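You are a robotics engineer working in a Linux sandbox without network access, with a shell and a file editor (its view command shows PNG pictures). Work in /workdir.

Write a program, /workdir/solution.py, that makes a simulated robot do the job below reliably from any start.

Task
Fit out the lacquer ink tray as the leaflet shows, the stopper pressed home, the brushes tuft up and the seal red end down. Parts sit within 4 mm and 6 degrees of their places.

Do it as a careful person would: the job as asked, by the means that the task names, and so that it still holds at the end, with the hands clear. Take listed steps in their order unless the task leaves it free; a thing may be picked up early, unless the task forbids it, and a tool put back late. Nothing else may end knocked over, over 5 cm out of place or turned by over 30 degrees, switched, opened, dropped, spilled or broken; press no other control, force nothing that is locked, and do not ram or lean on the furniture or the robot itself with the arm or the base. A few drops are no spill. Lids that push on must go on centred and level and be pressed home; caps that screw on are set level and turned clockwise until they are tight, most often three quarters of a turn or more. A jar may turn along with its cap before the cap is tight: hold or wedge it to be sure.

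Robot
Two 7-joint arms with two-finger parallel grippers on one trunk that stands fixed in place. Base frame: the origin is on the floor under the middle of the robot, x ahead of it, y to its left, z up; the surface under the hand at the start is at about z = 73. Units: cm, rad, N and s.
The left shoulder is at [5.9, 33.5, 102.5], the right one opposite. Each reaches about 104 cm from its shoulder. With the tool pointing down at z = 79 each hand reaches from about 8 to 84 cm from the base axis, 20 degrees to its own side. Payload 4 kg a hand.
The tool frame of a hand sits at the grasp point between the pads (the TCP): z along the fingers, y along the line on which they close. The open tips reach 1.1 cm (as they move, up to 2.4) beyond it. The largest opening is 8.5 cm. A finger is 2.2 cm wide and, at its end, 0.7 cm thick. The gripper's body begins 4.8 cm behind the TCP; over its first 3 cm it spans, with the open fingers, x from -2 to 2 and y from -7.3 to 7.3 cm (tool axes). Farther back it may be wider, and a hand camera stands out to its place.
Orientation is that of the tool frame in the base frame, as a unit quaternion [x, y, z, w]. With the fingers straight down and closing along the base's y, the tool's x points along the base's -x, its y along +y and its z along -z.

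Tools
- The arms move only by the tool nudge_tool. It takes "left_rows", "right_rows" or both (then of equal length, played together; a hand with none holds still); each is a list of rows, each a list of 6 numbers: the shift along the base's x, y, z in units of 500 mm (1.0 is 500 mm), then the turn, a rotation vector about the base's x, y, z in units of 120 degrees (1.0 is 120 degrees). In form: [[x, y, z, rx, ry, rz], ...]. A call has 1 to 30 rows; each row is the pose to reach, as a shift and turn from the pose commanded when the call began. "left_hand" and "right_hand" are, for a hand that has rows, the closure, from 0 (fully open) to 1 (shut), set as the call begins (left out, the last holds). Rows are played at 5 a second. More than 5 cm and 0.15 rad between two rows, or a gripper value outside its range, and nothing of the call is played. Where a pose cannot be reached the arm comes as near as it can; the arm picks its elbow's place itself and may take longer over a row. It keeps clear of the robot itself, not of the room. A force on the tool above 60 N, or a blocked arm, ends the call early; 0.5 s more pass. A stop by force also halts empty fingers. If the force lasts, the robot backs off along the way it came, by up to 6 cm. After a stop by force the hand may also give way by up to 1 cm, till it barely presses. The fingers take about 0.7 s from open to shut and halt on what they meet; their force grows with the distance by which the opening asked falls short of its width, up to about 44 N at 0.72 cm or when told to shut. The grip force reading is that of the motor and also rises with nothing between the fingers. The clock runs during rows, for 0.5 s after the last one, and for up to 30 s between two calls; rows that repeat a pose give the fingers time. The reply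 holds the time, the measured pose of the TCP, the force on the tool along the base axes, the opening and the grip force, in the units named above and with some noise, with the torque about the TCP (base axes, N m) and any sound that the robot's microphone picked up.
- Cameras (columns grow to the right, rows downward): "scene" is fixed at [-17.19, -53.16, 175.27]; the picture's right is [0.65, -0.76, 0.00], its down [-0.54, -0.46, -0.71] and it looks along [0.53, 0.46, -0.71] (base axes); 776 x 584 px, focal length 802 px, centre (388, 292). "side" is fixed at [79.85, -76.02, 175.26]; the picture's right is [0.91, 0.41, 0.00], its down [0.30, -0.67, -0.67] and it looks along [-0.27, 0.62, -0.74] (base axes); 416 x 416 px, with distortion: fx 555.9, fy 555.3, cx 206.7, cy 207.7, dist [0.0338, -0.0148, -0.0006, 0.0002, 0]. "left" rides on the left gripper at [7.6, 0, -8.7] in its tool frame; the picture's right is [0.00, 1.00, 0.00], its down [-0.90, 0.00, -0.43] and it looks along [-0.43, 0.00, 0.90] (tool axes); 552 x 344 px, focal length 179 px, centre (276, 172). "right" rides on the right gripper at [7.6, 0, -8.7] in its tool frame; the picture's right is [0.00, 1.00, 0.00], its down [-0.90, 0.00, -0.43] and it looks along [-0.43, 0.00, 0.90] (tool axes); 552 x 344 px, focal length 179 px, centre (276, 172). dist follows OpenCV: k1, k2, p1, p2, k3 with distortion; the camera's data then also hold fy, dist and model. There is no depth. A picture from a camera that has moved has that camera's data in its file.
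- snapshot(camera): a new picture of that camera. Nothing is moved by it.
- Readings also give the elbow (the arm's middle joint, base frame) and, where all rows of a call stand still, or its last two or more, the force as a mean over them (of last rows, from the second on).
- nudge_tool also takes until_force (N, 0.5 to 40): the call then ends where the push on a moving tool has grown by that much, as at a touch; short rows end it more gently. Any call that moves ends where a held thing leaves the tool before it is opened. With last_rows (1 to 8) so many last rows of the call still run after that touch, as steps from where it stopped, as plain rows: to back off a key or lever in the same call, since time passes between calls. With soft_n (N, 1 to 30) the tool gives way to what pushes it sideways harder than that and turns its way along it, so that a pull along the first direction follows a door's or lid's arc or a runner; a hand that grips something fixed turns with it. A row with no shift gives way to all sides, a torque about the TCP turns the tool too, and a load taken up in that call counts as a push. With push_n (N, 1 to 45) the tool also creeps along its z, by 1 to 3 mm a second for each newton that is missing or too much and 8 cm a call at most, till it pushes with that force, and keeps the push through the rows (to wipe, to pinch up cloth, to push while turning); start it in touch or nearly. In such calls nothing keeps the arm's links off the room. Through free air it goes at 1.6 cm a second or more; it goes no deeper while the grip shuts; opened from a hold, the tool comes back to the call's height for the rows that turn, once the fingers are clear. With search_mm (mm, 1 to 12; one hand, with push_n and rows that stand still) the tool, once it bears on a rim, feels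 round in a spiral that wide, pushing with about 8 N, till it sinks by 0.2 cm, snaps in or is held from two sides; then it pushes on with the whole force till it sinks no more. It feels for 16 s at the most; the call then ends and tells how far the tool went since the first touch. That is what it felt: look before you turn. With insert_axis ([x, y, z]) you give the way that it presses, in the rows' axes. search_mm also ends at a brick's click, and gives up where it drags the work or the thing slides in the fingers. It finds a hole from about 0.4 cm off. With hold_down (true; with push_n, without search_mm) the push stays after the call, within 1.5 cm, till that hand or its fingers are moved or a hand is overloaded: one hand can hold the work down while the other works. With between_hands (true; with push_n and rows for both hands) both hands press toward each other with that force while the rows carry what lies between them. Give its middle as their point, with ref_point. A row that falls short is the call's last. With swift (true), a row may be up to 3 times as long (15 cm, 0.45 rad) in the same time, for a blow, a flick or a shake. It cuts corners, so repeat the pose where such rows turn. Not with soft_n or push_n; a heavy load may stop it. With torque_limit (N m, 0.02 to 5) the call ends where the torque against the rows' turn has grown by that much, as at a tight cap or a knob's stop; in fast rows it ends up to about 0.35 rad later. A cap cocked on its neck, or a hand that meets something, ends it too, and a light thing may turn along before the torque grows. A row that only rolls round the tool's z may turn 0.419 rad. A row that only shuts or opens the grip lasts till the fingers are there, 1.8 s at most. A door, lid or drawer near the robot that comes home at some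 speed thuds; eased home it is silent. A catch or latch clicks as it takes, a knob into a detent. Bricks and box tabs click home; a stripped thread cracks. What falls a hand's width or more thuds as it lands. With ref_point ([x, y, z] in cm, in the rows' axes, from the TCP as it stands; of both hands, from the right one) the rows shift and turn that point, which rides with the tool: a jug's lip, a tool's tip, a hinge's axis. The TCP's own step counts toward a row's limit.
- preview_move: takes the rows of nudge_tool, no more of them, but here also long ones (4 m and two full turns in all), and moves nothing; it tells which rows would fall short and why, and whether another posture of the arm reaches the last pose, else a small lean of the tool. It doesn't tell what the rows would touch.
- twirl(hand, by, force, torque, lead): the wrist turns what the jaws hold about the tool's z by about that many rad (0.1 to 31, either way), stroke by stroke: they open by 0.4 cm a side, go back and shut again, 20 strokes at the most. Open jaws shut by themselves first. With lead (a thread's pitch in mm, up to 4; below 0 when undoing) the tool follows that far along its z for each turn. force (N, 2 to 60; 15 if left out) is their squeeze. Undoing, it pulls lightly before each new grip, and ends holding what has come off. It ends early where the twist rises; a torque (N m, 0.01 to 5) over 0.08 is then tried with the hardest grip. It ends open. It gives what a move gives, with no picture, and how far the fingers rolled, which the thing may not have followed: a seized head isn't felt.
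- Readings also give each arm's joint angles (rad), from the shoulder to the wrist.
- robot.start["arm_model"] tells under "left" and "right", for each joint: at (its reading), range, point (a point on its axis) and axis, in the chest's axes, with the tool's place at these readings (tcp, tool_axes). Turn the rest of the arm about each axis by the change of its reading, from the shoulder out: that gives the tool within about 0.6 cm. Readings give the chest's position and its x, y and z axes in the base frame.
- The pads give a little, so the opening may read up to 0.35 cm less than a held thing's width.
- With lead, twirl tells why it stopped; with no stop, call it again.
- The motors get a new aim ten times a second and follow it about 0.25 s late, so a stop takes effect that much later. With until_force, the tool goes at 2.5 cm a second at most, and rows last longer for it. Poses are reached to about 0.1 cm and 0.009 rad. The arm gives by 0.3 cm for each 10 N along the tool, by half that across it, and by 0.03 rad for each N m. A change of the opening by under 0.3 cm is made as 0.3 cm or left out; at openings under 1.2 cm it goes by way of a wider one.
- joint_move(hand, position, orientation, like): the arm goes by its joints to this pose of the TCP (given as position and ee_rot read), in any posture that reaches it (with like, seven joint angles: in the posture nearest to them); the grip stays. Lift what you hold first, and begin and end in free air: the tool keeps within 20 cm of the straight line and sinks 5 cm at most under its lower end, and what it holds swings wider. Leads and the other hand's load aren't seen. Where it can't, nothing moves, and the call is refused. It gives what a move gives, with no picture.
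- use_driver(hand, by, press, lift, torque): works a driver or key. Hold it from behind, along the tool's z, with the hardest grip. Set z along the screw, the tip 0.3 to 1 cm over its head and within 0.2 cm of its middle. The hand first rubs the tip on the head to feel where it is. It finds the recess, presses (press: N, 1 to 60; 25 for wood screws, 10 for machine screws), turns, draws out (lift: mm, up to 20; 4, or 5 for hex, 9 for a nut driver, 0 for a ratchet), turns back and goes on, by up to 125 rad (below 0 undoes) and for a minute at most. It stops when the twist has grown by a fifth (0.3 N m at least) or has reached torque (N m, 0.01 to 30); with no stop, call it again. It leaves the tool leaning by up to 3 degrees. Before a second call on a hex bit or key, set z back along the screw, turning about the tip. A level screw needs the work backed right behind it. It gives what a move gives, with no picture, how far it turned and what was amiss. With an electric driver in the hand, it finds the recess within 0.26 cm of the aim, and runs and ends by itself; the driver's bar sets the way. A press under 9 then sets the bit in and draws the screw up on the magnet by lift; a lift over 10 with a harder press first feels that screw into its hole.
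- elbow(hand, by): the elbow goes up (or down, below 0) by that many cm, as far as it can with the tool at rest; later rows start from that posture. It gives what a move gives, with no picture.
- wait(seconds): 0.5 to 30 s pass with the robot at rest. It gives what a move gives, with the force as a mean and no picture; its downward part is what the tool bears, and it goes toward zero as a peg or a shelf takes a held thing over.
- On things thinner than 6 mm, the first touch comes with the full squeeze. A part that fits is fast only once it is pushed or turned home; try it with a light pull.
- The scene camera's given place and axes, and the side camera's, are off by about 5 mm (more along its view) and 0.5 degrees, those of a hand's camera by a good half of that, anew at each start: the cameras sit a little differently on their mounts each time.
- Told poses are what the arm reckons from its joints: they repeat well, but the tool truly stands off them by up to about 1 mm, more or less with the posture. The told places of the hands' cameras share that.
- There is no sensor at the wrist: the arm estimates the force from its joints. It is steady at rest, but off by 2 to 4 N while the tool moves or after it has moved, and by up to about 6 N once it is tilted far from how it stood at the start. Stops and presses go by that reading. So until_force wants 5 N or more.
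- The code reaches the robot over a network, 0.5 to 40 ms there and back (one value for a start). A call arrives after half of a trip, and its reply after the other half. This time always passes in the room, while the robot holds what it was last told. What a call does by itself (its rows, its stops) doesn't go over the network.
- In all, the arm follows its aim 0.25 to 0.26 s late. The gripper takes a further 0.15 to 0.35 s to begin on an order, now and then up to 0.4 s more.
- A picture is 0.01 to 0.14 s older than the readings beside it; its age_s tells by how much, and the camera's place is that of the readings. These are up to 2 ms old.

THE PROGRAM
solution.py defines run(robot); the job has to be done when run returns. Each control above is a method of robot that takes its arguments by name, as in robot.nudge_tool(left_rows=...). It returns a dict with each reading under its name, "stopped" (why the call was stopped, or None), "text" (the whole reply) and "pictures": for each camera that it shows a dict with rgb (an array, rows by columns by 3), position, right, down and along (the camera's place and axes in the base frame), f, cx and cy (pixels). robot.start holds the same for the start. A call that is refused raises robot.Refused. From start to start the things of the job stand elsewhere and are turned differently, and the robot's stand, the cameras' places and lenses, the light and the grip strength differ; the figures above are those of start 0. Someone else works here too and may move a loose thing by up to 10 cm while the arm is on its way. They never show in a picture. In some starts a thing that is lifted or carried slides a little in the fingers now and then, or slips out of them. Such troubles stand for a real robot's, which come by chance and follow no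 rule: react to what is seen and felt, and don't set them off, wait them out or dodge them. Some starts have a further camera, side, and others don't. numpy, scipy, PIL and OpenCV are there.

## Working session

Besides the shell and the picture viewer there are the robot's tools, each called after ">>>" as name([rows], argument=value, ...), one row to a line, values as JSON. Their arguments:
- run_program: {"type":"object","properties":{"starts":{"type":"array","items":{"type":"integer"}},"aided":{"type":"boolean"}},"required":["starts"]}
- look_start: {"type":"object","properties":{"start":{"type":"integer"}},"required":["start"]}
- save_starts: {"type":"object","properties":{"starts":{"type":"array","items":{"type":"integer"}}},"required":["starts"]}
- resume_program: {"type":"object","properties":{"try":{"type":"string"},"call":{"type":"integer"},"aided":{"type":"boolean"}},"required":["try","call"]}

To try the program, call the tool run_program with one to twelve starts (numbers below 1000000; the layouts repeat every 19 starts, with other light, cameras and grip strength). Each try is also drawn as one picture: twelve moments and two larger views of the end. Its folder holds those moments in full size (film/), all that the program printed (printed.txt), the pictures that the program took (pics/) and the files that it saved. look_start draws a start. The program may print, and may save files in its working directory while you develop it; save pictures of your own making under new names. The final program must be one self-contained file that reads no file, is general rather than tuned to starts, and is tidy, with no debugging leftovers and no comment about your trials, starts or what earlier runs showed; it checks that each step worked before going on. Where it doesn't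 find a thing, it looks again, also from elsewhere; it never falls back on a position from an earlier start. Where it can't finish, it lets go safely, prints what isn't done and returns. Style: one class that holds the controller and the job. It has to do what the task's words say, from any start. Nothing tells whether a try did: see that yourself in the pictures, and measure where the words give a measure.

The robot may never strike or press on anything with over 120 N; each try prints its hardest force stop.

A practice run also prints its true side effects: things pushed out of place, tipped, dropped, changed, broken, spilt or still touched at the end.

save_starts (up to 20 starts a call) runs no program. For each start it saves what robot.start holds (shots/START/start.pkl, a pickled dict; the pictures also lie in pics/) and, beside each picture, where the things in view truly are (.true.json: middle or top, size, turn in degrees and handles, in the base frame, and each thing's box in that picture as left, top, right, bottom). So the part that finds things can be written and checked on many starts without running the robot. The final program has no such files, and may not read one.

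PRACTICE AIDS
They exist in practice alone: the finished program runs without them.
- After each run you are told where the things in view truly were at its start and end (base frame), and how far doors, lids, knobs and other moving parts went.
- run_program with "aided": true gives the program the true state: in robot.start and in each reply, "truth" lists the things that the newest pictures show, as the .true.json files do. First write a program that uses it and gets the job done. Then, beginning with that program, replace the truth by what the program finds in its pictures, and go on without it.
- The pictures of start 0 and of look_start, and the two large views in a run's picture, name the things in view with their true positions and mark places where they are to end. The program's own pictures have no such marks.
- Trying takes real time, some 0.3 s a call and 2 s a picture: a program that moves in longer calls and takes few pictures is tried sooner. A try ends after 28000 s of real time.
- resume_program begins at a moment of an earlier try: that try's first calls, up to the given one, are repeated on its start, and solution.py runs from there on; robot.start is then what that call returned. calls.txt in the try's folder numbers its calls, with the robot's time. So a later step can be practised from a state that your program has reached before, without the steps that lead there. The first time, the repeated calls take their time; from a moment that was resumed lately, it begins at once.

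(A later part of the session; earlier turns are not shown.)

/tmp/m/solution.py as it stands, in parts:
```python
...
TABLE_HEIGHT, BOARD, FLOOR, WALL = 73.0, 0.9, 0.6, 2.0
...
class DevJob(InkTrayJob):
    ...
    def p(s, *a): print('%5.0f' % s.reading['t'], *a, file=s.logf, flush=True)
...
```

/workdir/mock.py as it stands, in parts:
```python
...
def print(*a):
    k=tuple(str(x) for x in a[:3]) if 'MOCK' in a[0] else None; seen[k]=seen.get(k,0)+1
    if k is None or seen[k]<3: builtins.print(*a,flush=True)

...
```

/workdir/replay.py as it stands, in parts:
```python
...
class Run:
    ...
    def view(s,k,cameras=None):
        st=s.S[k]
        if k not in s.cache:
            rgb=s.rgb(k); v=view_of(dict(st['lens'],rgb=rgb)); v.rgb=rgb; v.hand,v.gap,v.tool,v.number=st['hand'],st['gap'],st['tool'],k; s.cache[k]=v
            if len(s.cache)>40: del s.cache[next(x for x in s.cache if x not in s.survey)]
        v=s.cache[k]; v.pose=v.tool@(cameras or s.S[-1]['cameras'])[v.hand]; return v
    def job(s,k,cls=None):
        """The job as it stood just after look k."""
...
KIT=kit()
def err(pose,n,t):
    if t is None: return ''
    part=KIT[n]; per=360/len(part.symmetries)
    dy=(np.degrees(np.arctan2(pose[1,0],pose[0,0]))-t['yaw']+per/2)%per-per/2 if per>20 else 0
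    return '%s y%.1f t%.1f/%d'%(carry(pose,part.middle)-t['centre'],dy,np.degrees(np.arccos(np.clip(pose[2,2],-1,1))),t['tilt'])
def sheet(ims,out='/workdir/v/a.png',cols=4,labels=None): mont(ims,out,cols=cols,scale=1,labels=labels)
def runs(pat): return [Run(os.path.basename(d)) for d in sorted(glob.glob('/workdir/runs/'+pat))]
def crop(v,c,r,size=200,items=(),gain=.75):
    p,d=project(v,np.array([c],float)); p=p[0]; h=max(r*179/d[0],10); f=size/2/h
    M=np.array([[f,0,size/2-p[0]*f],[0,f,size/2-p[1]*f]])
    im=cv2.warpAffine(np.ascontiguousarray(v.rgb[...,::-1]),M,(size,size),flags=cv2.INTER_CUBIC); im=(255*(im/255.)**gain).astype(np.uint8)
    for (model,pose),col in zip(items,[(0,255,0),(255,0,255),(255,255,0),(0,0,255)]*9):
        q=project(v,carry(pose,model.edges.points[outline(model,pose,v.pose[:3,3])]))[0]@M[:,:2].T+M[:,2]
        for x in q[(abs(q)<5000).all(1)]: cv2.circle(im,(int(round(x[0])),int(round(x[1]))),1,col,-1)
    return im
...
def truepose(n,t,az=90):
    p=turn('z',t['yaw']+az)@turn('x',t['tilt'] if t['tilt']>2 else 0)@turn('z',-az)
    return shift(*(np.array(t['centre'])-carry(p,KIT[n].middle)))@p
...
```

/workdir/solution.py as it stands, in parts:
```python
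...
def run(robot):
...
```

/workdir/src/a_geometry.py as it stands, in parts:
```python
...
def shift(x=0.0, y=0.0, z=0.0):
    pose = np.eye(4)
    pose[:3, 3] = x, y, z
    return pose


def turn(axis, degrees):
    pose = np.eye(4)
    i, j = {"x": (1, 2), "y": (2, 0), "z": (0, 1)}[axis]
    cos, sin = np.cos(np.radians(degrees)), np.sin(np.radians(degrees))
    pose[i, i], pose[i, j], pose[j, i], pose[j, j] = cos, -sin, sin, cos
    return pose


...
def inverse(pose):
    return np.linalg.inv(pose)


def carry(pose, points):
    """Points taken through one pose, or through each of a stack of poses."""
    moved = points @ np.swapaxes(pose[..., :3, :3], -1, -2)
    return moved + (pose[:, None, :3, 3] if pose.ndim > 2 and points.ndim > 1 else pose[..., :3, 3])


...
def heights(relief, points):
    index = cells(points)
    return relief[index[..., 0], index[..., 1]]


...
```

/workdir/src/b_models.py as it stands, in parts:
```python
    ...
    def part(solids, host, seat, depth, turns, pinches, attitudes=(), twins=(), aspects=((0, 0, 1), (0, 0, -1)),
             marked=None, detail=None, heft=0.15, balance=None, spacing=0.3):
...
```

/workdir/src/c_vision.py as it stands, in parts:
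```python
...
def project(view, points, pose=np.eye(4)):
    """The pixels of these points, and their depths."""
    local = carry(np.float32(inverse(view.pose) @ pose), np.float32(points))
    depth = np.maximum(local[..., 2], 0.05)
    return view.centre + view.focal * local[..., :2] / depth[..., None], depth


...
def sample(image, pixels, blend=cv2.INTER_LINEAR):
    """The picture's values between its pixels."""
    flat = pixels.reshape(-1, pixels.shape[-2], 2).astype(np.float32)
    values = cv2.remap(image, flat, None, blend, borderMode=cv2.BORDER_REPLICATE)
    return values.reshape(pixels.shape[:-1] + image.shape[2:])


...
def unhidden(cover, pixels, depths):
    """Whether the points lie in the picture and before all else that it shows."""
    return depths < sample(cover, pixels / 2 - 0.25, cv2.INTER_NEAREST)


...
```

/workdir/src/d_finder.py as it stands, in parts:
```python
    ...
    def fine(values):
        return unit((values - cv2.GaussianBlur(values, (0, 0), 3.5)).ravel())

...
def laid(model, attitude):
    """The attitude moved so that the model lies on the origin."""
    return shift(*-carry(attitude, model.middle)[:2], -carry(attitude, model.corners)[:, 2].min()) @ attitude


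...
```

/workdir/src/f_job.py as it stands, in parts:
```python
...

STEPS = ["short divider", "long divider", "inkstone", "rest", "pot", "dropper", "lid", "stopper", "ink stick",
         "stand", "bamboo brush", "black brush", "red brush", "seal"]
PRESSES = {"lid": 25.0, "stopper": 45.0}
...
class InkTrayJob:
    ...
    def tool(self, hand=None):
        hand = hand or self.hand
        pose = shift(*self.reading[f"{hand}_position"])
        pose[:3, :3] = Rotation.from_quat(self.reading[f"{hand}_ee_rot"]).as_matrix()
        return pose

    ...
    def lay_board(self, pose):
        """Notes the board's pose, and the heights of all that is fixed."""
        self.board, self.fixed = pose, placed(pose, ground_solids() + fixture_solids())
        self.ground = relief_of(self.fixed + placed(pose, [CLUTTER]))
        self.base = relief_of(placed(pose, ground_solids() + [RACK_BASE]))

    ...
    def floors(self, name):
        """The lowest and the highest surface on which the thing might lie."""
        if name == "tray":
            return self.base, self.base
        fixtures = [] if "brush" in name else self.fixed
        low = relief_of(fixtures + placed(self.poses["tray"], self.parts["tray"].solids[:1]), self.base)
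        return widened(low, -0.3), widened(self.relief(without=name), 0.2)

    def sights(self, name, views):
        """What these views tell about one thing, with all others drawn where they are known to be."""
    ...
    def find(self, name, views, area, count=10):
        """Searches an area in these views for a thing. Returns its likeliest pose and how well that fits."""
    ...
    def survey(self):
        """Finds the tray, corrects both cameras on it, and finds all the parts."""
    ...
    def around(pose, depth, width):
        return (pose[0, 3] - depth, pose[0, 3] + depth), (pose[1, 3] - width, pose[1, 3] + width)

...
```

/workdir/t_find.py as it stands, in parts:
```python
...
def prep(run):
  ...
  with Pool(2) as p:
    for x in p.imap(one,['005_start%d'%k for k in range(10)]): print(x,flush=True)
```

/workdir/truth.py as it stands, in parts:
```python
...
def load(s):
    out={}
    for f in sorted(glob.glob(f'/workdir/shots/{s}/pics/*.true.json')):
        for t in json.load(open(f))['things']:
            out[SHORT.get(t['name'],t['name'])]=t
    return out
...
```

```bash
cd /workdir && mkdir -p /tmp/seed && cat > t_seedprep.py <<'E'
from t_find import *
def one(run):
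    if run.startswith('005'): J,U,T=prep(run)
    else:
        r=Run(run); k=r.survey[-1]; J=r.job(k); J.poses={'tray':r.S[k+1]['poses']['tray']}; J.cameras=r.S[k+1]['cameras']; J.lay_board(J.poses['tray']); U=J.survey_views; T=r.S[k+1]['truth']
    P={}
    for n in list(KIT)[1:]:
        area=J.around(J.board@shift(2.5,4.),22,38)
        if n in ('long divider','short divider','stopper','black brush','seal','ink stick','red brush','rest'):
            S=J.sights(n,U)
            S=[SimpleNamespace(view=SimpleNamespace(pose=s.view.pose,focal=s.view.focal,centre=s.view.centre,shape=s.view.shape),cover=s.cover,evidence={k:np.float16(e) for k,e in s.evidence.items()}) for s in S]
            pickle.dump((S,J.floors(n)[0],area,T.get(n),J.board),open('/tmp/seed/%s_%s.pkl'%(run,n),'wb'))
        J.poses[n],q=J.find(n,U,area); J.since[n]=0
        if 'divider' in n and T.get(n) and np.linalg.norm(carry(J.poses[n],KIT[n].middle)-T[n]['centre'])>1: J.poses[n]=truepose(n,T[n])
    return run
with Pool(2) as p:
    for x in p.imap(one,['005_start%d'%k for k in range(10)]+[os.path.basename(d) for d in sorted(glob.glob('runs/011*'))]): pass
E
time ./py t_seedprep.py; du -sh /tmp/seed
```

```text
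1.7G	/tmp/seed
real	5m21.931s
user	10m34.310s
sys	0m1.242s
```

```bash
cd /workdir && cat > t_seed.py <<'E'
from replay import *
from multiprocessing import Pool
def chartv(sights, material, points, prior, bias):
    total, weight = prior, 1.0
    for sight in sights:
        pixels, depths = project(sight.view, points)
        share = unhidden(sight.cover, pixels, depths - 1) * 20 / np.maximum(depths, 12)
        total, weight = total + share * sample(sight.evidence[material], pixels), weight + share
    c=np.float32(total / weight)
    return np.maximum(c,bias)
def seedsv(sights, model, attitudes, ground, area, count, prior, bias, hat):
    pitch = 0.4
    grid = np.stack(np.meshgrid(*(np.arange(low, high, pitch) for low, high in area), [0.0], indexing="ij"), -1)[:, :, 0]
    grid[..., 2] = heights(ground, grid)
    charts, scores, width = {}, [], int(2 * model.size.min() / pitch) + 4 | 1
    for attitude in attitudes:
        points = carry(attitude, model.faces.points - 0.1 * model.faces.normals)
        weights = np.clip(model.faces.normals @ attitude[2, :3] + 0.25, 0, 1)
        keys = np.c_[np.round(points[:, 2] / 1.2).astype(int), model.faces.materials]
        reach, total = int(np.abs(points[:, :2]).max() / pitch) + 1, 0
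        for level, index in np.unique(keys[weights > 0], axis=0):
            if (level, index) not in charts:
                c=chartv(sights, index, grid + (0, 0, 1.2 * level), prior, bias)
                if hat==2: c=c-0.7*cv2.morphologyEx(c, cv2.MORPH_OPEN, np.ones((width, width)))
                charts[level, index] = c
            kernel, pick = np.zeros((2 * reach + 1,) * 2, np.float32), (keys == (level, index)).all(1)
            np.add.at(kernel, tuple(np.round(points[pick, :2] / pitch).astype(int).T + reach), weights[pick])
            total = total + cv2.filter2D(charts[level, index], -1, kernel, borderType=cv2.BORDER_REPLICATE)
        scores.append(total - 0.7 * cv2.morphologyEx(total, cv2.MORPH_OPEN, np.ones((width, width))) if hat==1 else total)
    chosen, best, peaks = np.argmax(scores, 0), np.max(scores, 0), []
    best[abs(grid[..., 2] - TABLE_HEIGHT) > 10] = -np.inf
    for _ in range(count):
        peak = np.unravel_index(best.argmax(), best.shape)
        peaks.append(shift(*grid[peak]) @ attitudes[chosen[peak]])
        near = abs(carry(inverse(peaks[-1]), grid) - model.middle) < model.size / 2 + 1.0
        best[near.all(-1)] = -np.inf
    return peaks
VARS=[(0,-2,1),(-1,-2,1),(-1,-2,0),(-1,-0.5,0),(-1,-0.5,1),(-1,0,1),(-1,0,2),(-1,-2,2),(-2,-0.5,1)]
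def one(f):
    S,ground,area,t,B=pickle.load(open(f,'rb')); n=f.split('_')[-1][:-4]; part=KIT[n]
    if t is None: return None
    for s in S: s.evidence={k:np.float32(e) for k,e in s.evidence.items()}
    att=min(part.attitudes,key=lambda a:abs(abs(a[2,2])-abs(np.cos(np.radians(t['tilt'])))))
    spin = len(part.symmetries) > 4 and att[2, 2] > 0.9
    yaws = [0] if spin else np.arange(0, 360, 6 if part.size.max() > 12 else 12); out=[]
    for v in VARS:
        P=seedsv(S,part,[turn('z',y)@laid(part,att) for y in yaws],ground,area,15,*v)
        def ok(p):
            d=carry(p,part.middle)-t['centre']
            if 'divider' in n:
                dy=(np.degrees(np.arctan2(p[1,0],p[0,0]))-t['yaw']+90)%180-90; l=turn('z',-t['yaw'])[:3,:3]@d
                return abs(l[0])<2.5 and abs(l[1])<.9 and abs(dy)<9
            return np.hypot(*d[:2])<1.3
        out.append(next((k for k,p in enumerate(P) if ok(p)),99))
    return os.path.basename(f)[:-4],out
with Pool(2) as p:
    R=[x for x in p.imap(one,sorted(glob.glob('/tmp/seed/*.pkl'))) if x]
print(VARS)
for f,o in R:
    if max(o)>2: print('%-28s'%f,' '.join('%2d'%x for x in o))
E
time ./py t_seed.py
```

```text
[(0, -2, 1), (-1, -2, 1), (-1, -2, 0), (-1, -0.5, 0), (-1, -0.5, 1), (-1, 0, 1), (-1, 0, 2), (-1, -2, 2), (-2, -0.5, 1)]
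005_start4_long divider      99 99  4  4 13  5  3  9  3
005_start5_short divider     14 10  1  0  1  0  0  7  0
011_start23_black brush       0  0  0  1  1  3  3  0  1
011_start23_long divider      7  2  1  1  1  2  2  4  1
011_start31_black brush       0  0  0  0  0  4  5  0  0
011_start31_short divider    99 99  0  0  0  0  0  5  0
real	1m13.506s
user	2m23.131s
sys	0m0.865s
```

```bash
cd /workdir && cp solution.py old/exp_012.py; tail -42 solution.py | cut -c1-220; cat runs/012_start1/printed.txt | cut -c1-200 | head -50
```

```text
        bulge = np.cos(SWIVELS)[:, None] * np.cross(way, outward) + np.sin(SWIVELS)[:, None] * outward
        cosine = np.clip((UPPER_ARM ** 2 + span ** 2 - FOREARM ** 2) / (2 * UPPER_ARM * span), -1, 0.9999)
        upper = cosine * way + np.sqrt(1 - cosine ** 2) * bulge
        fore = unit(aim - UPPER_ARM * upper)
        axis2, axis4 = unit(np.cross(up, upper)), unit(np.cross(bulge, way))
        aim = line - LINK_OFFSETS[0] * axis2 - LINK_OFFSETS[1] * axis4
    axis6 = unit(np.cross(fore, tool_z))

    def swing(a, b, axis):
        return np.arctan2((np.cross(a, b) * axis).sum(-1), (a * b).sum(-1))

    joints = np.stack([-np.arctan2(upper[..., 1], upper[..., 0]), np.arccos(upper[..., 2]),
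                       swing(axis2, axis4, upper), swing(upper, fore, axis4),
                       swing(axis4, axis6, fore), swing(fore, tool_z, axis6),
                       swing(np.cross(axis6, tool_z), -tool_x, tool_z)], -1)
    room = np.minimum(joints - JOINT_LIMITS[0], JOINT_LIMITS[1] - joints)
    cost = (1.5 * (SWIVELS - 0.35) ** 2 + 6 * (np.maximum(0.45 - room, 0) ** 2).sum(-1)
            + 6 * np.maximum(0.3 - joints[..., 1], 0) ** 2 + 10 * np.maximum(0.6 - joints[..., 5], 0) ** 2
            + 2 * np.maximum(abs(joints[..., 4]) - 0.9, 0) ** 2)
    cost[(room.min(-1) < 0.1) | (span[..., 0] > UPPER_ARM + FOREARM - 0.7) | (joints[..., 1] < 0.1)] = np.inf
    return np.take_along_axis(joints, cost.argmin(-1)[..., None, None], -2)[..., 0, :], cost.min(-1)


def upright(x, y, z, yaw=0.0, lean=0.0):
    """A pose of the tool that points down, leaning away from its camera's side by the lean."""
    return shift(x, y, z) @ turn("z", yaw) @ turn("y", -lean) @ DOWN
import pickle
def run(robot):
    U=np.repeat([50.0,np.radians(120)],3); log=[]; cmd=np.zeros(6)
    def go(tag,step,n=1,**k):
        r=robot.nudge_tool(right_rows=[(np.array(step)*(i+1)/n/U).tolist() for i in range(n)],**k)
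        log.append((tag,np.array(step,float),r['right_position'],r['right_ee_rot'],r['right_joint angles'],r['t']))
    log.append(('start',np.zeros(6),robot.start['right_position'],robot.start['right_ee_rot'],robot.start['right_joint angles'],0))
    go('setup',[0,10,-5,0,0,0.5],6); go('still',[0]*6); go('still',[0]*6)
    for axis,d,n in ((0,.02,14),(1,.02,14),(2,.025,10),(5,.002,11),(4,.002,11)):
        for sg,m in ((1,n),(-1,n*2//3)):
            for _ in range(m):
                s=np.zeros(6); s[axis]=sg*d; go('a%d'%axis,s)
    for _ in range(8): go('down',[0,0,-.5,0,0,0])
    for _ in range(2):
        go('up',[0,0,3,0,0,0],3); go('downuf',[0,0,-3,0,0,0],6,until_force=6.0)
    pickle.dump(log,open('fine.pkl','wb'))
```

```bash
cd /workdir && cat lg.sh; grep -h -B3 -A3 "push_n" runs/011_start{19,21}/log.txt | cut -c1-190 | head -50; grep -h "trim 0.03" runs/011_start19/log.txt | head -24 | cut -c1-150
```

```text
#!/bin/bash
# lg.sh run from to [grep -v pattern]
awk -v a=$2 -v b=$3 '$1>=a && $1<=b' /workdir/runs/$1/log.txt | grep -v -E "${4:-travel|look }" | sed -E 's/ +/ /g; s/\[ /[/g; s/the force on the tool changed by as much as a/FORCE/; s/ \[\]$//; s/\{.until_force.: ([0-9]+).0\}/u\1/; s/ T \[[^]]*\]//' | cut -c1-${W:-150}
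  332     travel r [56.63 12.45 83.01] [ 0.  0. -1.] miss [-0.03  0.04  0.04] [-2.  3. -1.] q [ 0.71  1.1  -0.06  0.72  0.06  1.32  0.56] [0.35 1.35 0.44] c 0.0
  333     trim 0.08 -3 4 -66 -2 3 -1 | 9 1 -10 1 -2 -1 | -5 0 3 1 -2 -1 |
  335      nudge r {'until_force': 7.0} [56.66 12.47 81.36] F [0.3, 1.6, 1.8] T [-0.17, 0.11, 0.3] gap 0.0 25.8 the force on the tool changed by as much as w []
  337      nudge r {'push_n': 25.0} [56.85 12.57 81.35] F [-4.4, -3.2, 24.8] T [-0.31, 0.19, 0.32] gap 0.0 22.0  []
  340      nudge r {'until_force': 7.0} [56.71 12.48 81.37] F [0.1, 0.3, 2.3] T [-0.03, 0.14, 0.34] gap 0.0 25.9 the force on the tool changed by as much as w []
  341   pressed lid -0.12
  343     travel r [56.8   5.35 80.73] [-0.   -0.34 -0.94] miss [0.08 0.   0.07] [2. 5. 5.] q [0.77 1.24 0.02 0.55 0.23 1.6  0.78] [0.58 1.65 0.69] c 0.0
--
  286     travel r [51.7   7.56 83.  ] [ 0.  0. -1.] miss [ 0.01 -0.01  0.05] [-3. -4. -1.] q [ 0.47  0.98 -0.56  1.12  0.5   1.16  2.38] [0.38 1.13 2.45] c 0.0
  287     trim 0.08 1 -1 -65 -3 -4 -1 | -3 1 -2 1 4 -3 |
  288      nudge r {'until_force': 7.0} [51.71  7.59 81.4 ] F [0.2, -0.2, 2.8] T [-0.11, -0.06, 0.08] gap 0.0 33.2 the force on the tool changed by as much as w []
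  290      nudge r {'push_n': 25.0} [51.8   7.73 81.38] F [-4.7, -4.0, 25.3] T [-0.3, 0.05, -0.01] gap 0.0 34.1  []
  293      nudge r {'until_force': 7.0} [51.71  7.55 81.39] F [-2.0, -0.5, 1.5] T [-0.07, -0.38, 0.15] gap 0.0 32.3 the force on the tool changed by as much as w []
  294   pressed lid -0.11
  297     travel r [57.92 11.51 80.26] [ 0.3   0.17 -0.94] miss [0.   0.01 0.05] [ 5. -3.  1.] q [ 0.5   0.97 -0.49  1.3   0.76  0.71  2.41] [0.7  0.68 2.45] c 0.0
   94     trim 0.03 1 -4 -27 -6 4 -6 | -4 2 -8 0 -2 3 | -4 1 9 0 -2 3 | 10 2 -6 -2 -1 -6 | -8 -3 1 5 4 3 |
  125     trim 0.03 1 -2 -31 2 5 -2 | 2 -4 5 0 -9 -2 | -9 3 -8 0 5 -2 | 0 -3 4 -1 5 6 | 2 3 0 0 -9 -2 |
  166     trim 0.03 -4 1 -30 1 0 2 | -6 1 -4 1 2 2 | 15 2 -1 1 0 -6 | -2 -1 1 1 2 4 | -2 -1 2 1 2 4 |
  219     trim 0.03 -4 3 -28 -3 -1 -6 | -4 2 -2 -3 -3 2 | 5 -5 -1 3 5 2 | -3 4 4 -3 -5 -6 | -1 1 -5 3 1 2 |
  251     trim 0.03 3 1 -28 2 -8 -3 | -6 4 -10 2 7 -3 | 2 0 6 -1 1 1 |
  284     trim 0.03 1 0 -31 4 4 -3 | 1 1 1 -5 -2 7 | 1 -1 -1 2 5 -3 |
  325     trim 0.03 -4 6 -41 -15 -5 2 | 4 -1 1 4 2 1 | 2 0 -1 -2 -6 -7 | 4 2 1 0 8 1 | -4 -12 0 -1 -4 0 |
  561     trim 0.03 -2 -4 -24 -2 8 -1 | 10 3 -3 -2 8 -1 | -7 3 1 -2 -4 -1 | 0 -6 -3 4 2 9 | -1 9 1 -4 -4 -1 |
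  586     trim 0.03 -7 5 -25 -1 -3 0 | 2 -3 0 -1 -3 0 |
  625     trim 0.03 0 -2 -29 3 7 -3 | -2 -5 -6 4 -3 -3 | 8 8 8 4 -3 -3 | -4 -6 -10 -4 4 7 | -2 8 5 -3 3 -4 |
  667     trim 0.03 -4 -1 -32 3 -4 1 | 2 7 4 4 3 2 | -6 -8 7 3 0 2 | 5 0 -5 -4 -4 -8 | 3 3 -2 3 2 2 |
  700     trim 0.03 1 -1 -30 4 -1 -4 | -5 7 1 2 -4 2 | 2 -1 4 2 -5 2 |
  705     trim 0.03 0 -7 -7 0 -1 3 | -3 -6 2 0 -1 3 | 4 6 -1 1 1 -6 | -5 -2 3 1 2 3 | 7 6 0 1 2 3 |
  709     trim 0.03 3 -9 -12 1 2 3 | -1 0 0 1 1 -7 | -3 0 -2 -7 -5 0 | -1 -1 -1 1 2 3 |
  715     trim 0.03 15 15 -10 0 2 3 | -4 2 -1 1 2 2 | -3 3 -3 0 2 3 | 5 -4 -7 1 1 -6 | 3 -3 14 -1 -1 3 |
  753     trim 0.03 -7 0 -25 6 4 3 | 3 3 -6 -8 6 4 | 1 5 -4 3 -6 -1 | -1 -8 5 3 8 -3 | 0 6 0 -3 2 -2 |
```

```bash
cd /workdir && ls old old/* | head -40; ls runs/008_start1 runs/007_start18; cat > /tmp/f.py <<'E'
import pickle,numpy as np
from scipy.spatial.transform import Rotation as R
np.set_printoptions(precision=2,suppress=True,linewidth=200)
L=pickle.load(open('/workdir/runs/012_start1/fine.pkl','rb')); r0=R.from_quat(L[3][3])
for l in L[3:20]+L[-13:]: print(l[0],np.array(l[2])-L[3][2],np.round((R.from_quat(l[3])*r0.inv()).as_rotvec()*1000))
E
python /tmp/f.py; grep -l -i snap runs/*/*.txt | head
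```

```text
old/base.py
old/dev_old.py
old/exp1.py
old/exp2.py
old/exp3.py
old/exp_012.py
old/t_bias.py
old/t_cal.py
old/t_col.py
old/t_dims.py
old/t_dims2.py
old/t_kin.py
old/t_leaf.py
old/t_leaf2.py
old/t_leaf3.py
old/t_ov.py
old/t_ov2.py
old/t_prof.py
old/t_prof2.py
old/t_prof3.py
old/t_sv.py

old:
base.py
dev_old.py
exp1.py
exp2.py
exp3.py
exp_012.py
src_011
t_bias.py
t_cal.py
t_col.py
t_dims.py
t_dims2.py
t_kin.py
t_leaf.py
t_leaf2.py
t_leaf3.py
t_ov.py
runs/007_start18:
calls.txt
film
film.png
log.txt
pics
printed.txt
solution.py
views.pkl

runs/008_start1:
calls.txt
film
film.png
log.txt
pics
printed.txt
solution.py
views.pkl
still [0. 0. 0.] [0. 0. 0.]
a0 [0. 0. 0.] [0. 0. 0.]
a0 [0. 0. 0.] [0. 0. 0.]
a0 [ 0.15 -0.08  0.01] [0. 0. 0.]
a0 [ 0.14 -0.07  0.  ] [0. 0. 0.]
a0 [ 0.14 -0.07  0.  ] [0. 0. 0.]
a0 [ 0.14 -0.07  0.  ] [0. 0. 0.]
a0 [ 0.14 -0.07  0.  ] [0. 0. 0.]
a0 [ 0.14 -0.07  0.  ] [0. 0. 0.]
a0 [ 0.22  0.   -0.02] [0. 0. 0.]
a0 [ 0.22 -0.01 -0.03] [0. 0. 0.]
a0 [ 0.22 -0.01 -0.03] [0. 0. 0.]
a0 [ 0.22 -0.01 -0.03] [0. 0. 0.]
a0 [ 0.22 -0.01 -0.03] [0. 0. 0.]
a0 [ 0.35 -0.07  0.  ] [0. 0. 0.]
a0 [ 0.34 -0.06 -0.01] [0. 0. 0.]
a0 [ 0.26 -0.11  0.01] [0. 0. 0.]
a4 [0.08 0.11 0.02] [2. 7. 8.]
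down [ 0.09  0.08 -0.47] [2. 7. 8.]
down [ 0.15 -0.02 -0.99] [2. 7. 8.]
down [ 0.15  0.06 -1.45] [2. 7. 8.]
down [ 0.11  0.04 -2.  ] [2. 7. 8.]
down [ 0.1   0.06 -2.44] [2. 7. 8.]
down [ 0.12  0.07 -2.97] [2. 7. 8.]
down [ 0.11  0.07 -3.46] [2. 7. 8.]
down [ 0.1   0.12 -3.95] [2. 7. 8.]
up [ 0.06  0.06 -0.93] [2. 7. 8.]
downuf [ 0.1   0.08 -3.97] [2. 7. 8.]
up [ 0.11  0.06 -0.94] [4. 7. 8.]
downuf [ 0.1   0.09 -3.93] [2. 7. 8.]
runs/003_start1/calls.txt
runs/004_start1/calls.txt
runs/005_start0/calls.txt
runs/005_start1/calls.txt
runs/005_start2/calls.txt
runs/005_start3/calls.txt
runs/005_start4/calls.txt
runs/005_start5/calls.txt
runs/005_start6/calls.txt
runs/005_start7/calls.txt
```

```bash
cd /workdir && grep -l -E "'.*snap" runs/*/log.txt; grep -h -B7 -A4 -E "push_n': 45" runs/011*/log.txt | grep -v -E "travel|look " | sed -E 's/ +/ /g; s/the force on the tool changed by as much as w/FORCE/' | cut -c1-170 | head -70; grep -n "push_n\|snap" old/exp*.py | head
```

```text
runs/011_start20/log.txt
runs/011_start23/log.txt
 450 seat [0.64 0.64] [-0.02 -0.03 0.06] [ 0.02 -0.04 -1.18] err [-0.01 0.03 0.14] yaw 2.0 tilt 0.0/0
 452 trim 0.03 -12 -1 -33 5 -8 -23 | 2 -6 2 1 0 -6 | -1 5 -3 1 0 4 | -2 4 -3 1 0 4 | 1 -5 13 -6 -6 -6 |
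 454 nudge l {'until_force': 6.0} [51. -0.42 80.77] F [-3.4, 0.8, 3.8] T [-0.53, -0.19, -0.34] gap 1.33 52.2 FORCE []
 454 sunk to [0.04 0.04 0.29]
 462 trim 0.08 5 3 -76 -3 8 -4 | -10 3 4 0 0 -2 | 11 -1 7 0 0 -2 | -4 -8 -6 0 0 6 |
 464 nudge l {'until_force': 7.0} [51.92 1.06 82.11] F [-3.1, -1.6, 2.3] T [0.06, -0.23, 0.07] gap 0.0 41.7 FORCE []
 466 nudge l {'push_n': 45.0} [52.18 0.82 81.95] F [-10.8, 5.6, 44.7] T [0.22, -0.17, 0.12] gap 0.0 41.9 ['snap']
 468 nudge l {'until_force': 7.0} [52.15 0.87 82. ] F [-2.7, -0.4, 2.1] T [0.0, -0.18, 0.04] gap 0.0 40.7 FORCE []
 470 pressed stopper -0.02
--
 587 seat [0.71 0.72] [-0. -0.07 0.02] [-0.09 -0.06 0.38] err [ 0.01 -0.06 0.08] yaw -1.5 tilt 0.0/0
 590 trim 0.03 -3 -3 -35 -11 -5 7 | 2 5 4 1 -2 7 | -2 -4 4 0 -1 -2 | 5 4 -4 4 6 -3 | 1 -7 2 0 -1 -2 |
 592 nudge r {'until_force': 6.0} [46.42 -7.25 80.59] F [-1.4, -1.5, 1.1] T [0.07, -0.04, 0.44] gap 1.35 30.6 FORCE []
 592 sunk to [0.08 0.02 0.15]
 598 trim 0.08 10 4 -65 -3 0 4 | -5 -11 -11 -3 0 4 | -7 7 7 5 -6 -5 |
 600 nudge r {'until_force': 7.0} [46.81 -8.96 82.1 ] F [1.7, -0.2, -2.1] T [-0.04, 0.27, 0.13] gap 0.0 21.2 FORCE []
 602 nudge r {'push_n': 45.0} [46.94 -8.87 81.94] F [-9.1, -6.2, 45.9] T [-0.1, 0.4, 0.12] gap 0.0 21.1 ['snap']
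 604 nudge r {'until_force': 7.0} [46.89 -8.95 82. ] F [-0.9, -1.3, 1.5] T [0.08, 0.04, 0.1] gap 0.0 23.3 FORCE []
 606 pressed stopper 0.04
old/exp1.py:6:    for cam in ('left','right'): x.snap(cam)
old/exp1.py:25:            x.move(h,shift(0,0,4)@G,4); x.snap(h,name+'_pre'); x.move(h,G,1,until_force=8.0); x.grip(h,0); G=x.aim[h]
old/exp1.py:26:            x.move(h,shift(0,0,max(100,z+10)-z)@G,3); x.snap(h,name+'_held')
old/exp1.py:29:            x.snap(o,name+'_0')
old/exp1.py:31:                x.move(o,shift(0,-s*3,0)@V); x.move(h,top(40,0,hz-6,s*90)); x.snap(o,name+'_mid'); x.move(h,top(40,0,hz,s*90))
old/exp1.py:32:            x.move(o,shift(0,-s*1,-5)@V); x.snap(o,name+'_under')
old/exp1.py:34:            x.move(h,top(40,0,hz,s*180)); x.move(o,shift(0,-s*(6 if name in('long','stand','short','rest','stone') else 0),0)@V,4); x.snap(o,name+'_90')
old/exp2.py:9:        x.move(h,top(c[0]+p[0],c[1]+p[1],p[2],y,pi),4); x.snap(h,'cal')
old/exp2.py:12:    for cam in ('left','right'): x.snap(cam)
old/exp2.py:24:                x.move(h,top(t[0]+dx,t[1]+dy,z+2,min(yaw,170) if yaw==180 else yaw),4); x.snap(h,'stone')
```

```bash
cd /workdir && for r in runs/011*; do echo "== $r"; cut -c1-80 $r/events.txt | tr '\n' ';' | cut -c1-900; echo; done; grep -n "snap" runs/011_start20/calls.txt | grep -v snapshot | cut -c1-300; python - <<'E'
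import pickle
s=pickle.load(open('/workdir/shots/0/start.pkl','rb')); print([k for k in s])
E
```

```text
== runs/011_start19
187 FAIL rest it cannot be set down as it is held;314 swing lid;352 search stopper;393 search stopper;537 GAVE UP stopper;539 twin wrong ink stick True;634 swing black brush;672 unseated black brush;717 probes red brush 4;720 unseated red brush;

== runs/011_start20
236 search dropper;260 search dropper;283 search dropper;295 FAIL dropper it does not stay in its place;312 search dropper;336 search dropper;485 twin wrong ink stick False;561 search bamboo brush;616 probes bamboo brush 2;650 slid black brush [0.74 0.02 1.79] -42.3;660 unseated black brush;666 search black brush;676 search black brush;735 FAIL black brush the fingers cannot take it where it lies;753 FAIL black brush the fingers cannot take it where it lies;767 GAVE UP black brush;795 slid red brush [1.95 0.01 1.13] -27.0;805 unseated red brush;812 search red brush;830 FAIL red brush the fingers cannot take it where it lies;845 FAIL red brush the fingers cannot take it where it lies;847 GAVE UP red brush;

== runs/011_start21
132 twin wrong inkstone True;308 search stopper;371 slid stopper [-0.21 -0.07  0.44] -3.9;449 slid stopper [-0.86  0.12  0.84] -1.6;455 GAVE UP stopper;468 twin wrong ink stick True;532 swing bamboo brush;539 search bamboo brush;617 slid black brush [-0.48 -0.01  1.22] -24.2;625 unseated black brush;631 search black brush;656 search black brush;693 FAIL black brush the fingers did not close on it;723 search black brush;794 FAIL black brush the fingers cannot take it where it lies;806 GAVE UP black brush;

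== runs/011_start23
0 swing ;100 FAIL short divider it slipped from the fingers;101 search short divider;156 FAIL long divider it slipped from the fingers;158 search long divider;173 FAIL long divider the fingers cannot take it where it lies;181 FAIL long divider the fingers cannot take it where it lies;186 GAVE UP long divider;203 slid inkstone [-0.07 -0.01  0.57] 0.6;225 search rest;249 FAIL rest it cannot be set down as it is held;411 search stopper;457 search stopper;612 twin wrong ink stick False;694 probes stand 2;697 unseated stand;768 probes bamboo brush 4;823 slid black brush [0.94 0.03 1.88] -40.7;830 probes black brush 5;832 unseated black brush;844 search black brush;853 FAIL black brush the fingers cannot take it where it lies;868 FAIL black brush the fingers cannot take it where it lies;881 GAVE UP black brush;901 TIME UP;

== runs/011_start26
0 swing ;339 search stopper;401 slid stopper [ 0.63 -0.   -0.15] 7.9;465 probes stopper 12;465 FAIL stopper it does not go in;470 slid stopper [ 0.06  0.04 -0.92] -6.3;481 search stopper;554 slid stopper [-0.47  0.09  0.8 ] -47.4;561 swing stopper;596 swing stopper;598 FAIL stopper the robot refused a move: it found no way there; nothing mov;600 GAVE UP stopper;603 twin wrong ink stick False;614 twin wrong ink stick False;623 twin wrong ink stick True;747 slid black brush [0.85 0.06 1.89] -39.9;757 unseated black brush;768 search black brush;791 search black brush;851 slid black brush [-0.34  0.01  1.37] -6.4;860 unseated black brush;860 GAVE UP black brush;896 slid red brush [0.62 0.03 4.45] -29.1;900 TIME UP;

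== runs/011_start31
79 FAIL short divider the fingers cannot take it where it lies;92 FAIL short divider the fingers cannot take it where it lies;105 FAIL short divider the fingers cannot take it where it lies;115 GAVE UP short divider;166 twin wrong inkstone True;352 search stopper;402 FAIL stopper the fingers did not close on it;414 search stopper;447 search stopper;555 GAVE UP stopper;557 twin wrong ink stick True;609 swing bamboo brush;633 unseated bamboo brush;736 probes red brush 4;773 slid seal [ 1.19 -0.06  0.54] -6.0;784 unseated seal;796 search seal;846 search seal;892 search seal;902 TIME UP;

['stopped', 'text', 't', 'left_position', 'left_ee_rot', 'left_force', 'left_ft_torque', 'left_finger_gap', 'left_finger_force', 'left_joint angles', 'left_elbow', 'right_position', 'right_ee_rot', 'right_force', 'right_ft_torque', 'right_finger_gap', 'right_finger_force', 'right_joint angles', 'right_elbow', 'chest position', 'chest axes', 'pictures', 'arm_model']
```

```bash
cd /workdir && grep -n "push_n" runs/011_start20/calls.txt | cut -c1-300; grep -h "text" runs/011*/log.txt | sed -E 's/^ *[0-9]+ +//; s/[0-9.-]+/N/g' | sort | uniq -c | sort -rn | head; grep -h -o "\['[a-z ,]*'\]$" runs/011*/log.txt | sort | uniq -c; ./lg.sh 011_start23 92 102 "travel"; ./lg.sh 011_start23 148 158 "travel"
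```

```text
      2 ['snap']
      1 ['thud, thud']
 92 trim 0.12 -6 -3 -2 2 -38 -1 | -4 1 -5 -2 -5 -1 |
 94 nudge r u8 [54.87 -8.06 76.54] F [2.3, -0.2, -0.8] gap 2.24 0.1
 94 trim 0.1 4 2 4 0 3 -4 |
 97 held 0.6 30.5 [1.1, -1.1, -3.6]
 100 nudge r {} [43.46 -5.73 80.57] F [2.2, -0.8, -3.4] gap 0.0 22.8 the held thing left the tool; the commanded p
 100 !! FAIL short divider it slipped from the fingers
 101 === attempt short divider
 101 !! search short divider
 148 trim 0.12 2 5 4 0 -1 5 |
 150 nudge r u8 [60.37 -17.92 76.81] F [0.3, 0.3, 0.2] gap 2.21 0.0
 150 trim 0.1 1 -3 8 2 -5 -5 |
 152 held 0.6 29.9 [1.1, -0.4, -3.5]
 156 nudge r {} [45.23 -9.32 80.18] F [0.6, -1.5, -0.8] gap 0.0 24.6 the held thing left the tool; the commanded p
 156 !! FAIL long divider it slipped from the fingers
 158 === attempt long divider
 158 !! search long divider
```

```bash
cd /workdir && cat > t_load0.py <<'E'
from replay import *
R={r.name[-2:]:r for r in runs('011*')}; ims=[]; lab=[]
for key,n in (('20','black brush'),('23','black brush'),('20','red brush'),('26','stopper'),('21','stopper'),('31','seal'),('23','inkstone'),('19','bamboo brush')):
    r=R[key]; ks=[k for k in r.index(n) if r.S[k]['held']]
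    k=ks[0]; st=r.S[k]; v=r.view(k,st['cameras']); pose=v.tool@st['grasp']
    c=carry(v.tool,np.array([0,0,1.5])); ims.append(crop(v,c,7 if 'stopper'!=n else 3,300,[(KIT[n],pose)])); lab.append('%s %s %d'%(key,n,k))
    print(key,n,ks[:6],err(pose,n,st['truth'].get(n)))
sheet(ims,labels=lab)
E
./py t_load0.py
```

```text
20 black brush [103, 104] [-0.07 -0.04  0.01] y0.0 t0.1/0
23 black brush [126, 127, 128, 129, 130, 131] [ 0.05 -0.08  0.02] y0.0 t0.2/0
20 red brush [124, 125] [-0.01 -0.03  0.  ] y0.0 t0.2/0
26 stopper [67, 68, 69, 70, 71, 72] [-0.04  0.06 -0.  ] y0.0 t0.2/8
21 stopper [66, 69, 72] [ 0.05 -0.09  0.02] y0.0 t85.9/90
31 seal [123, 124] [0.11 0.02 1.53] y0.7 t0.2/3
23 inkstone [35, 36] [-0.02 -0.03  0.44] y0.1 t0.2/0
19 bamboo brush [99, 100] [-0.17 -0.2  -0.09] y0.0 t0.6/1
```

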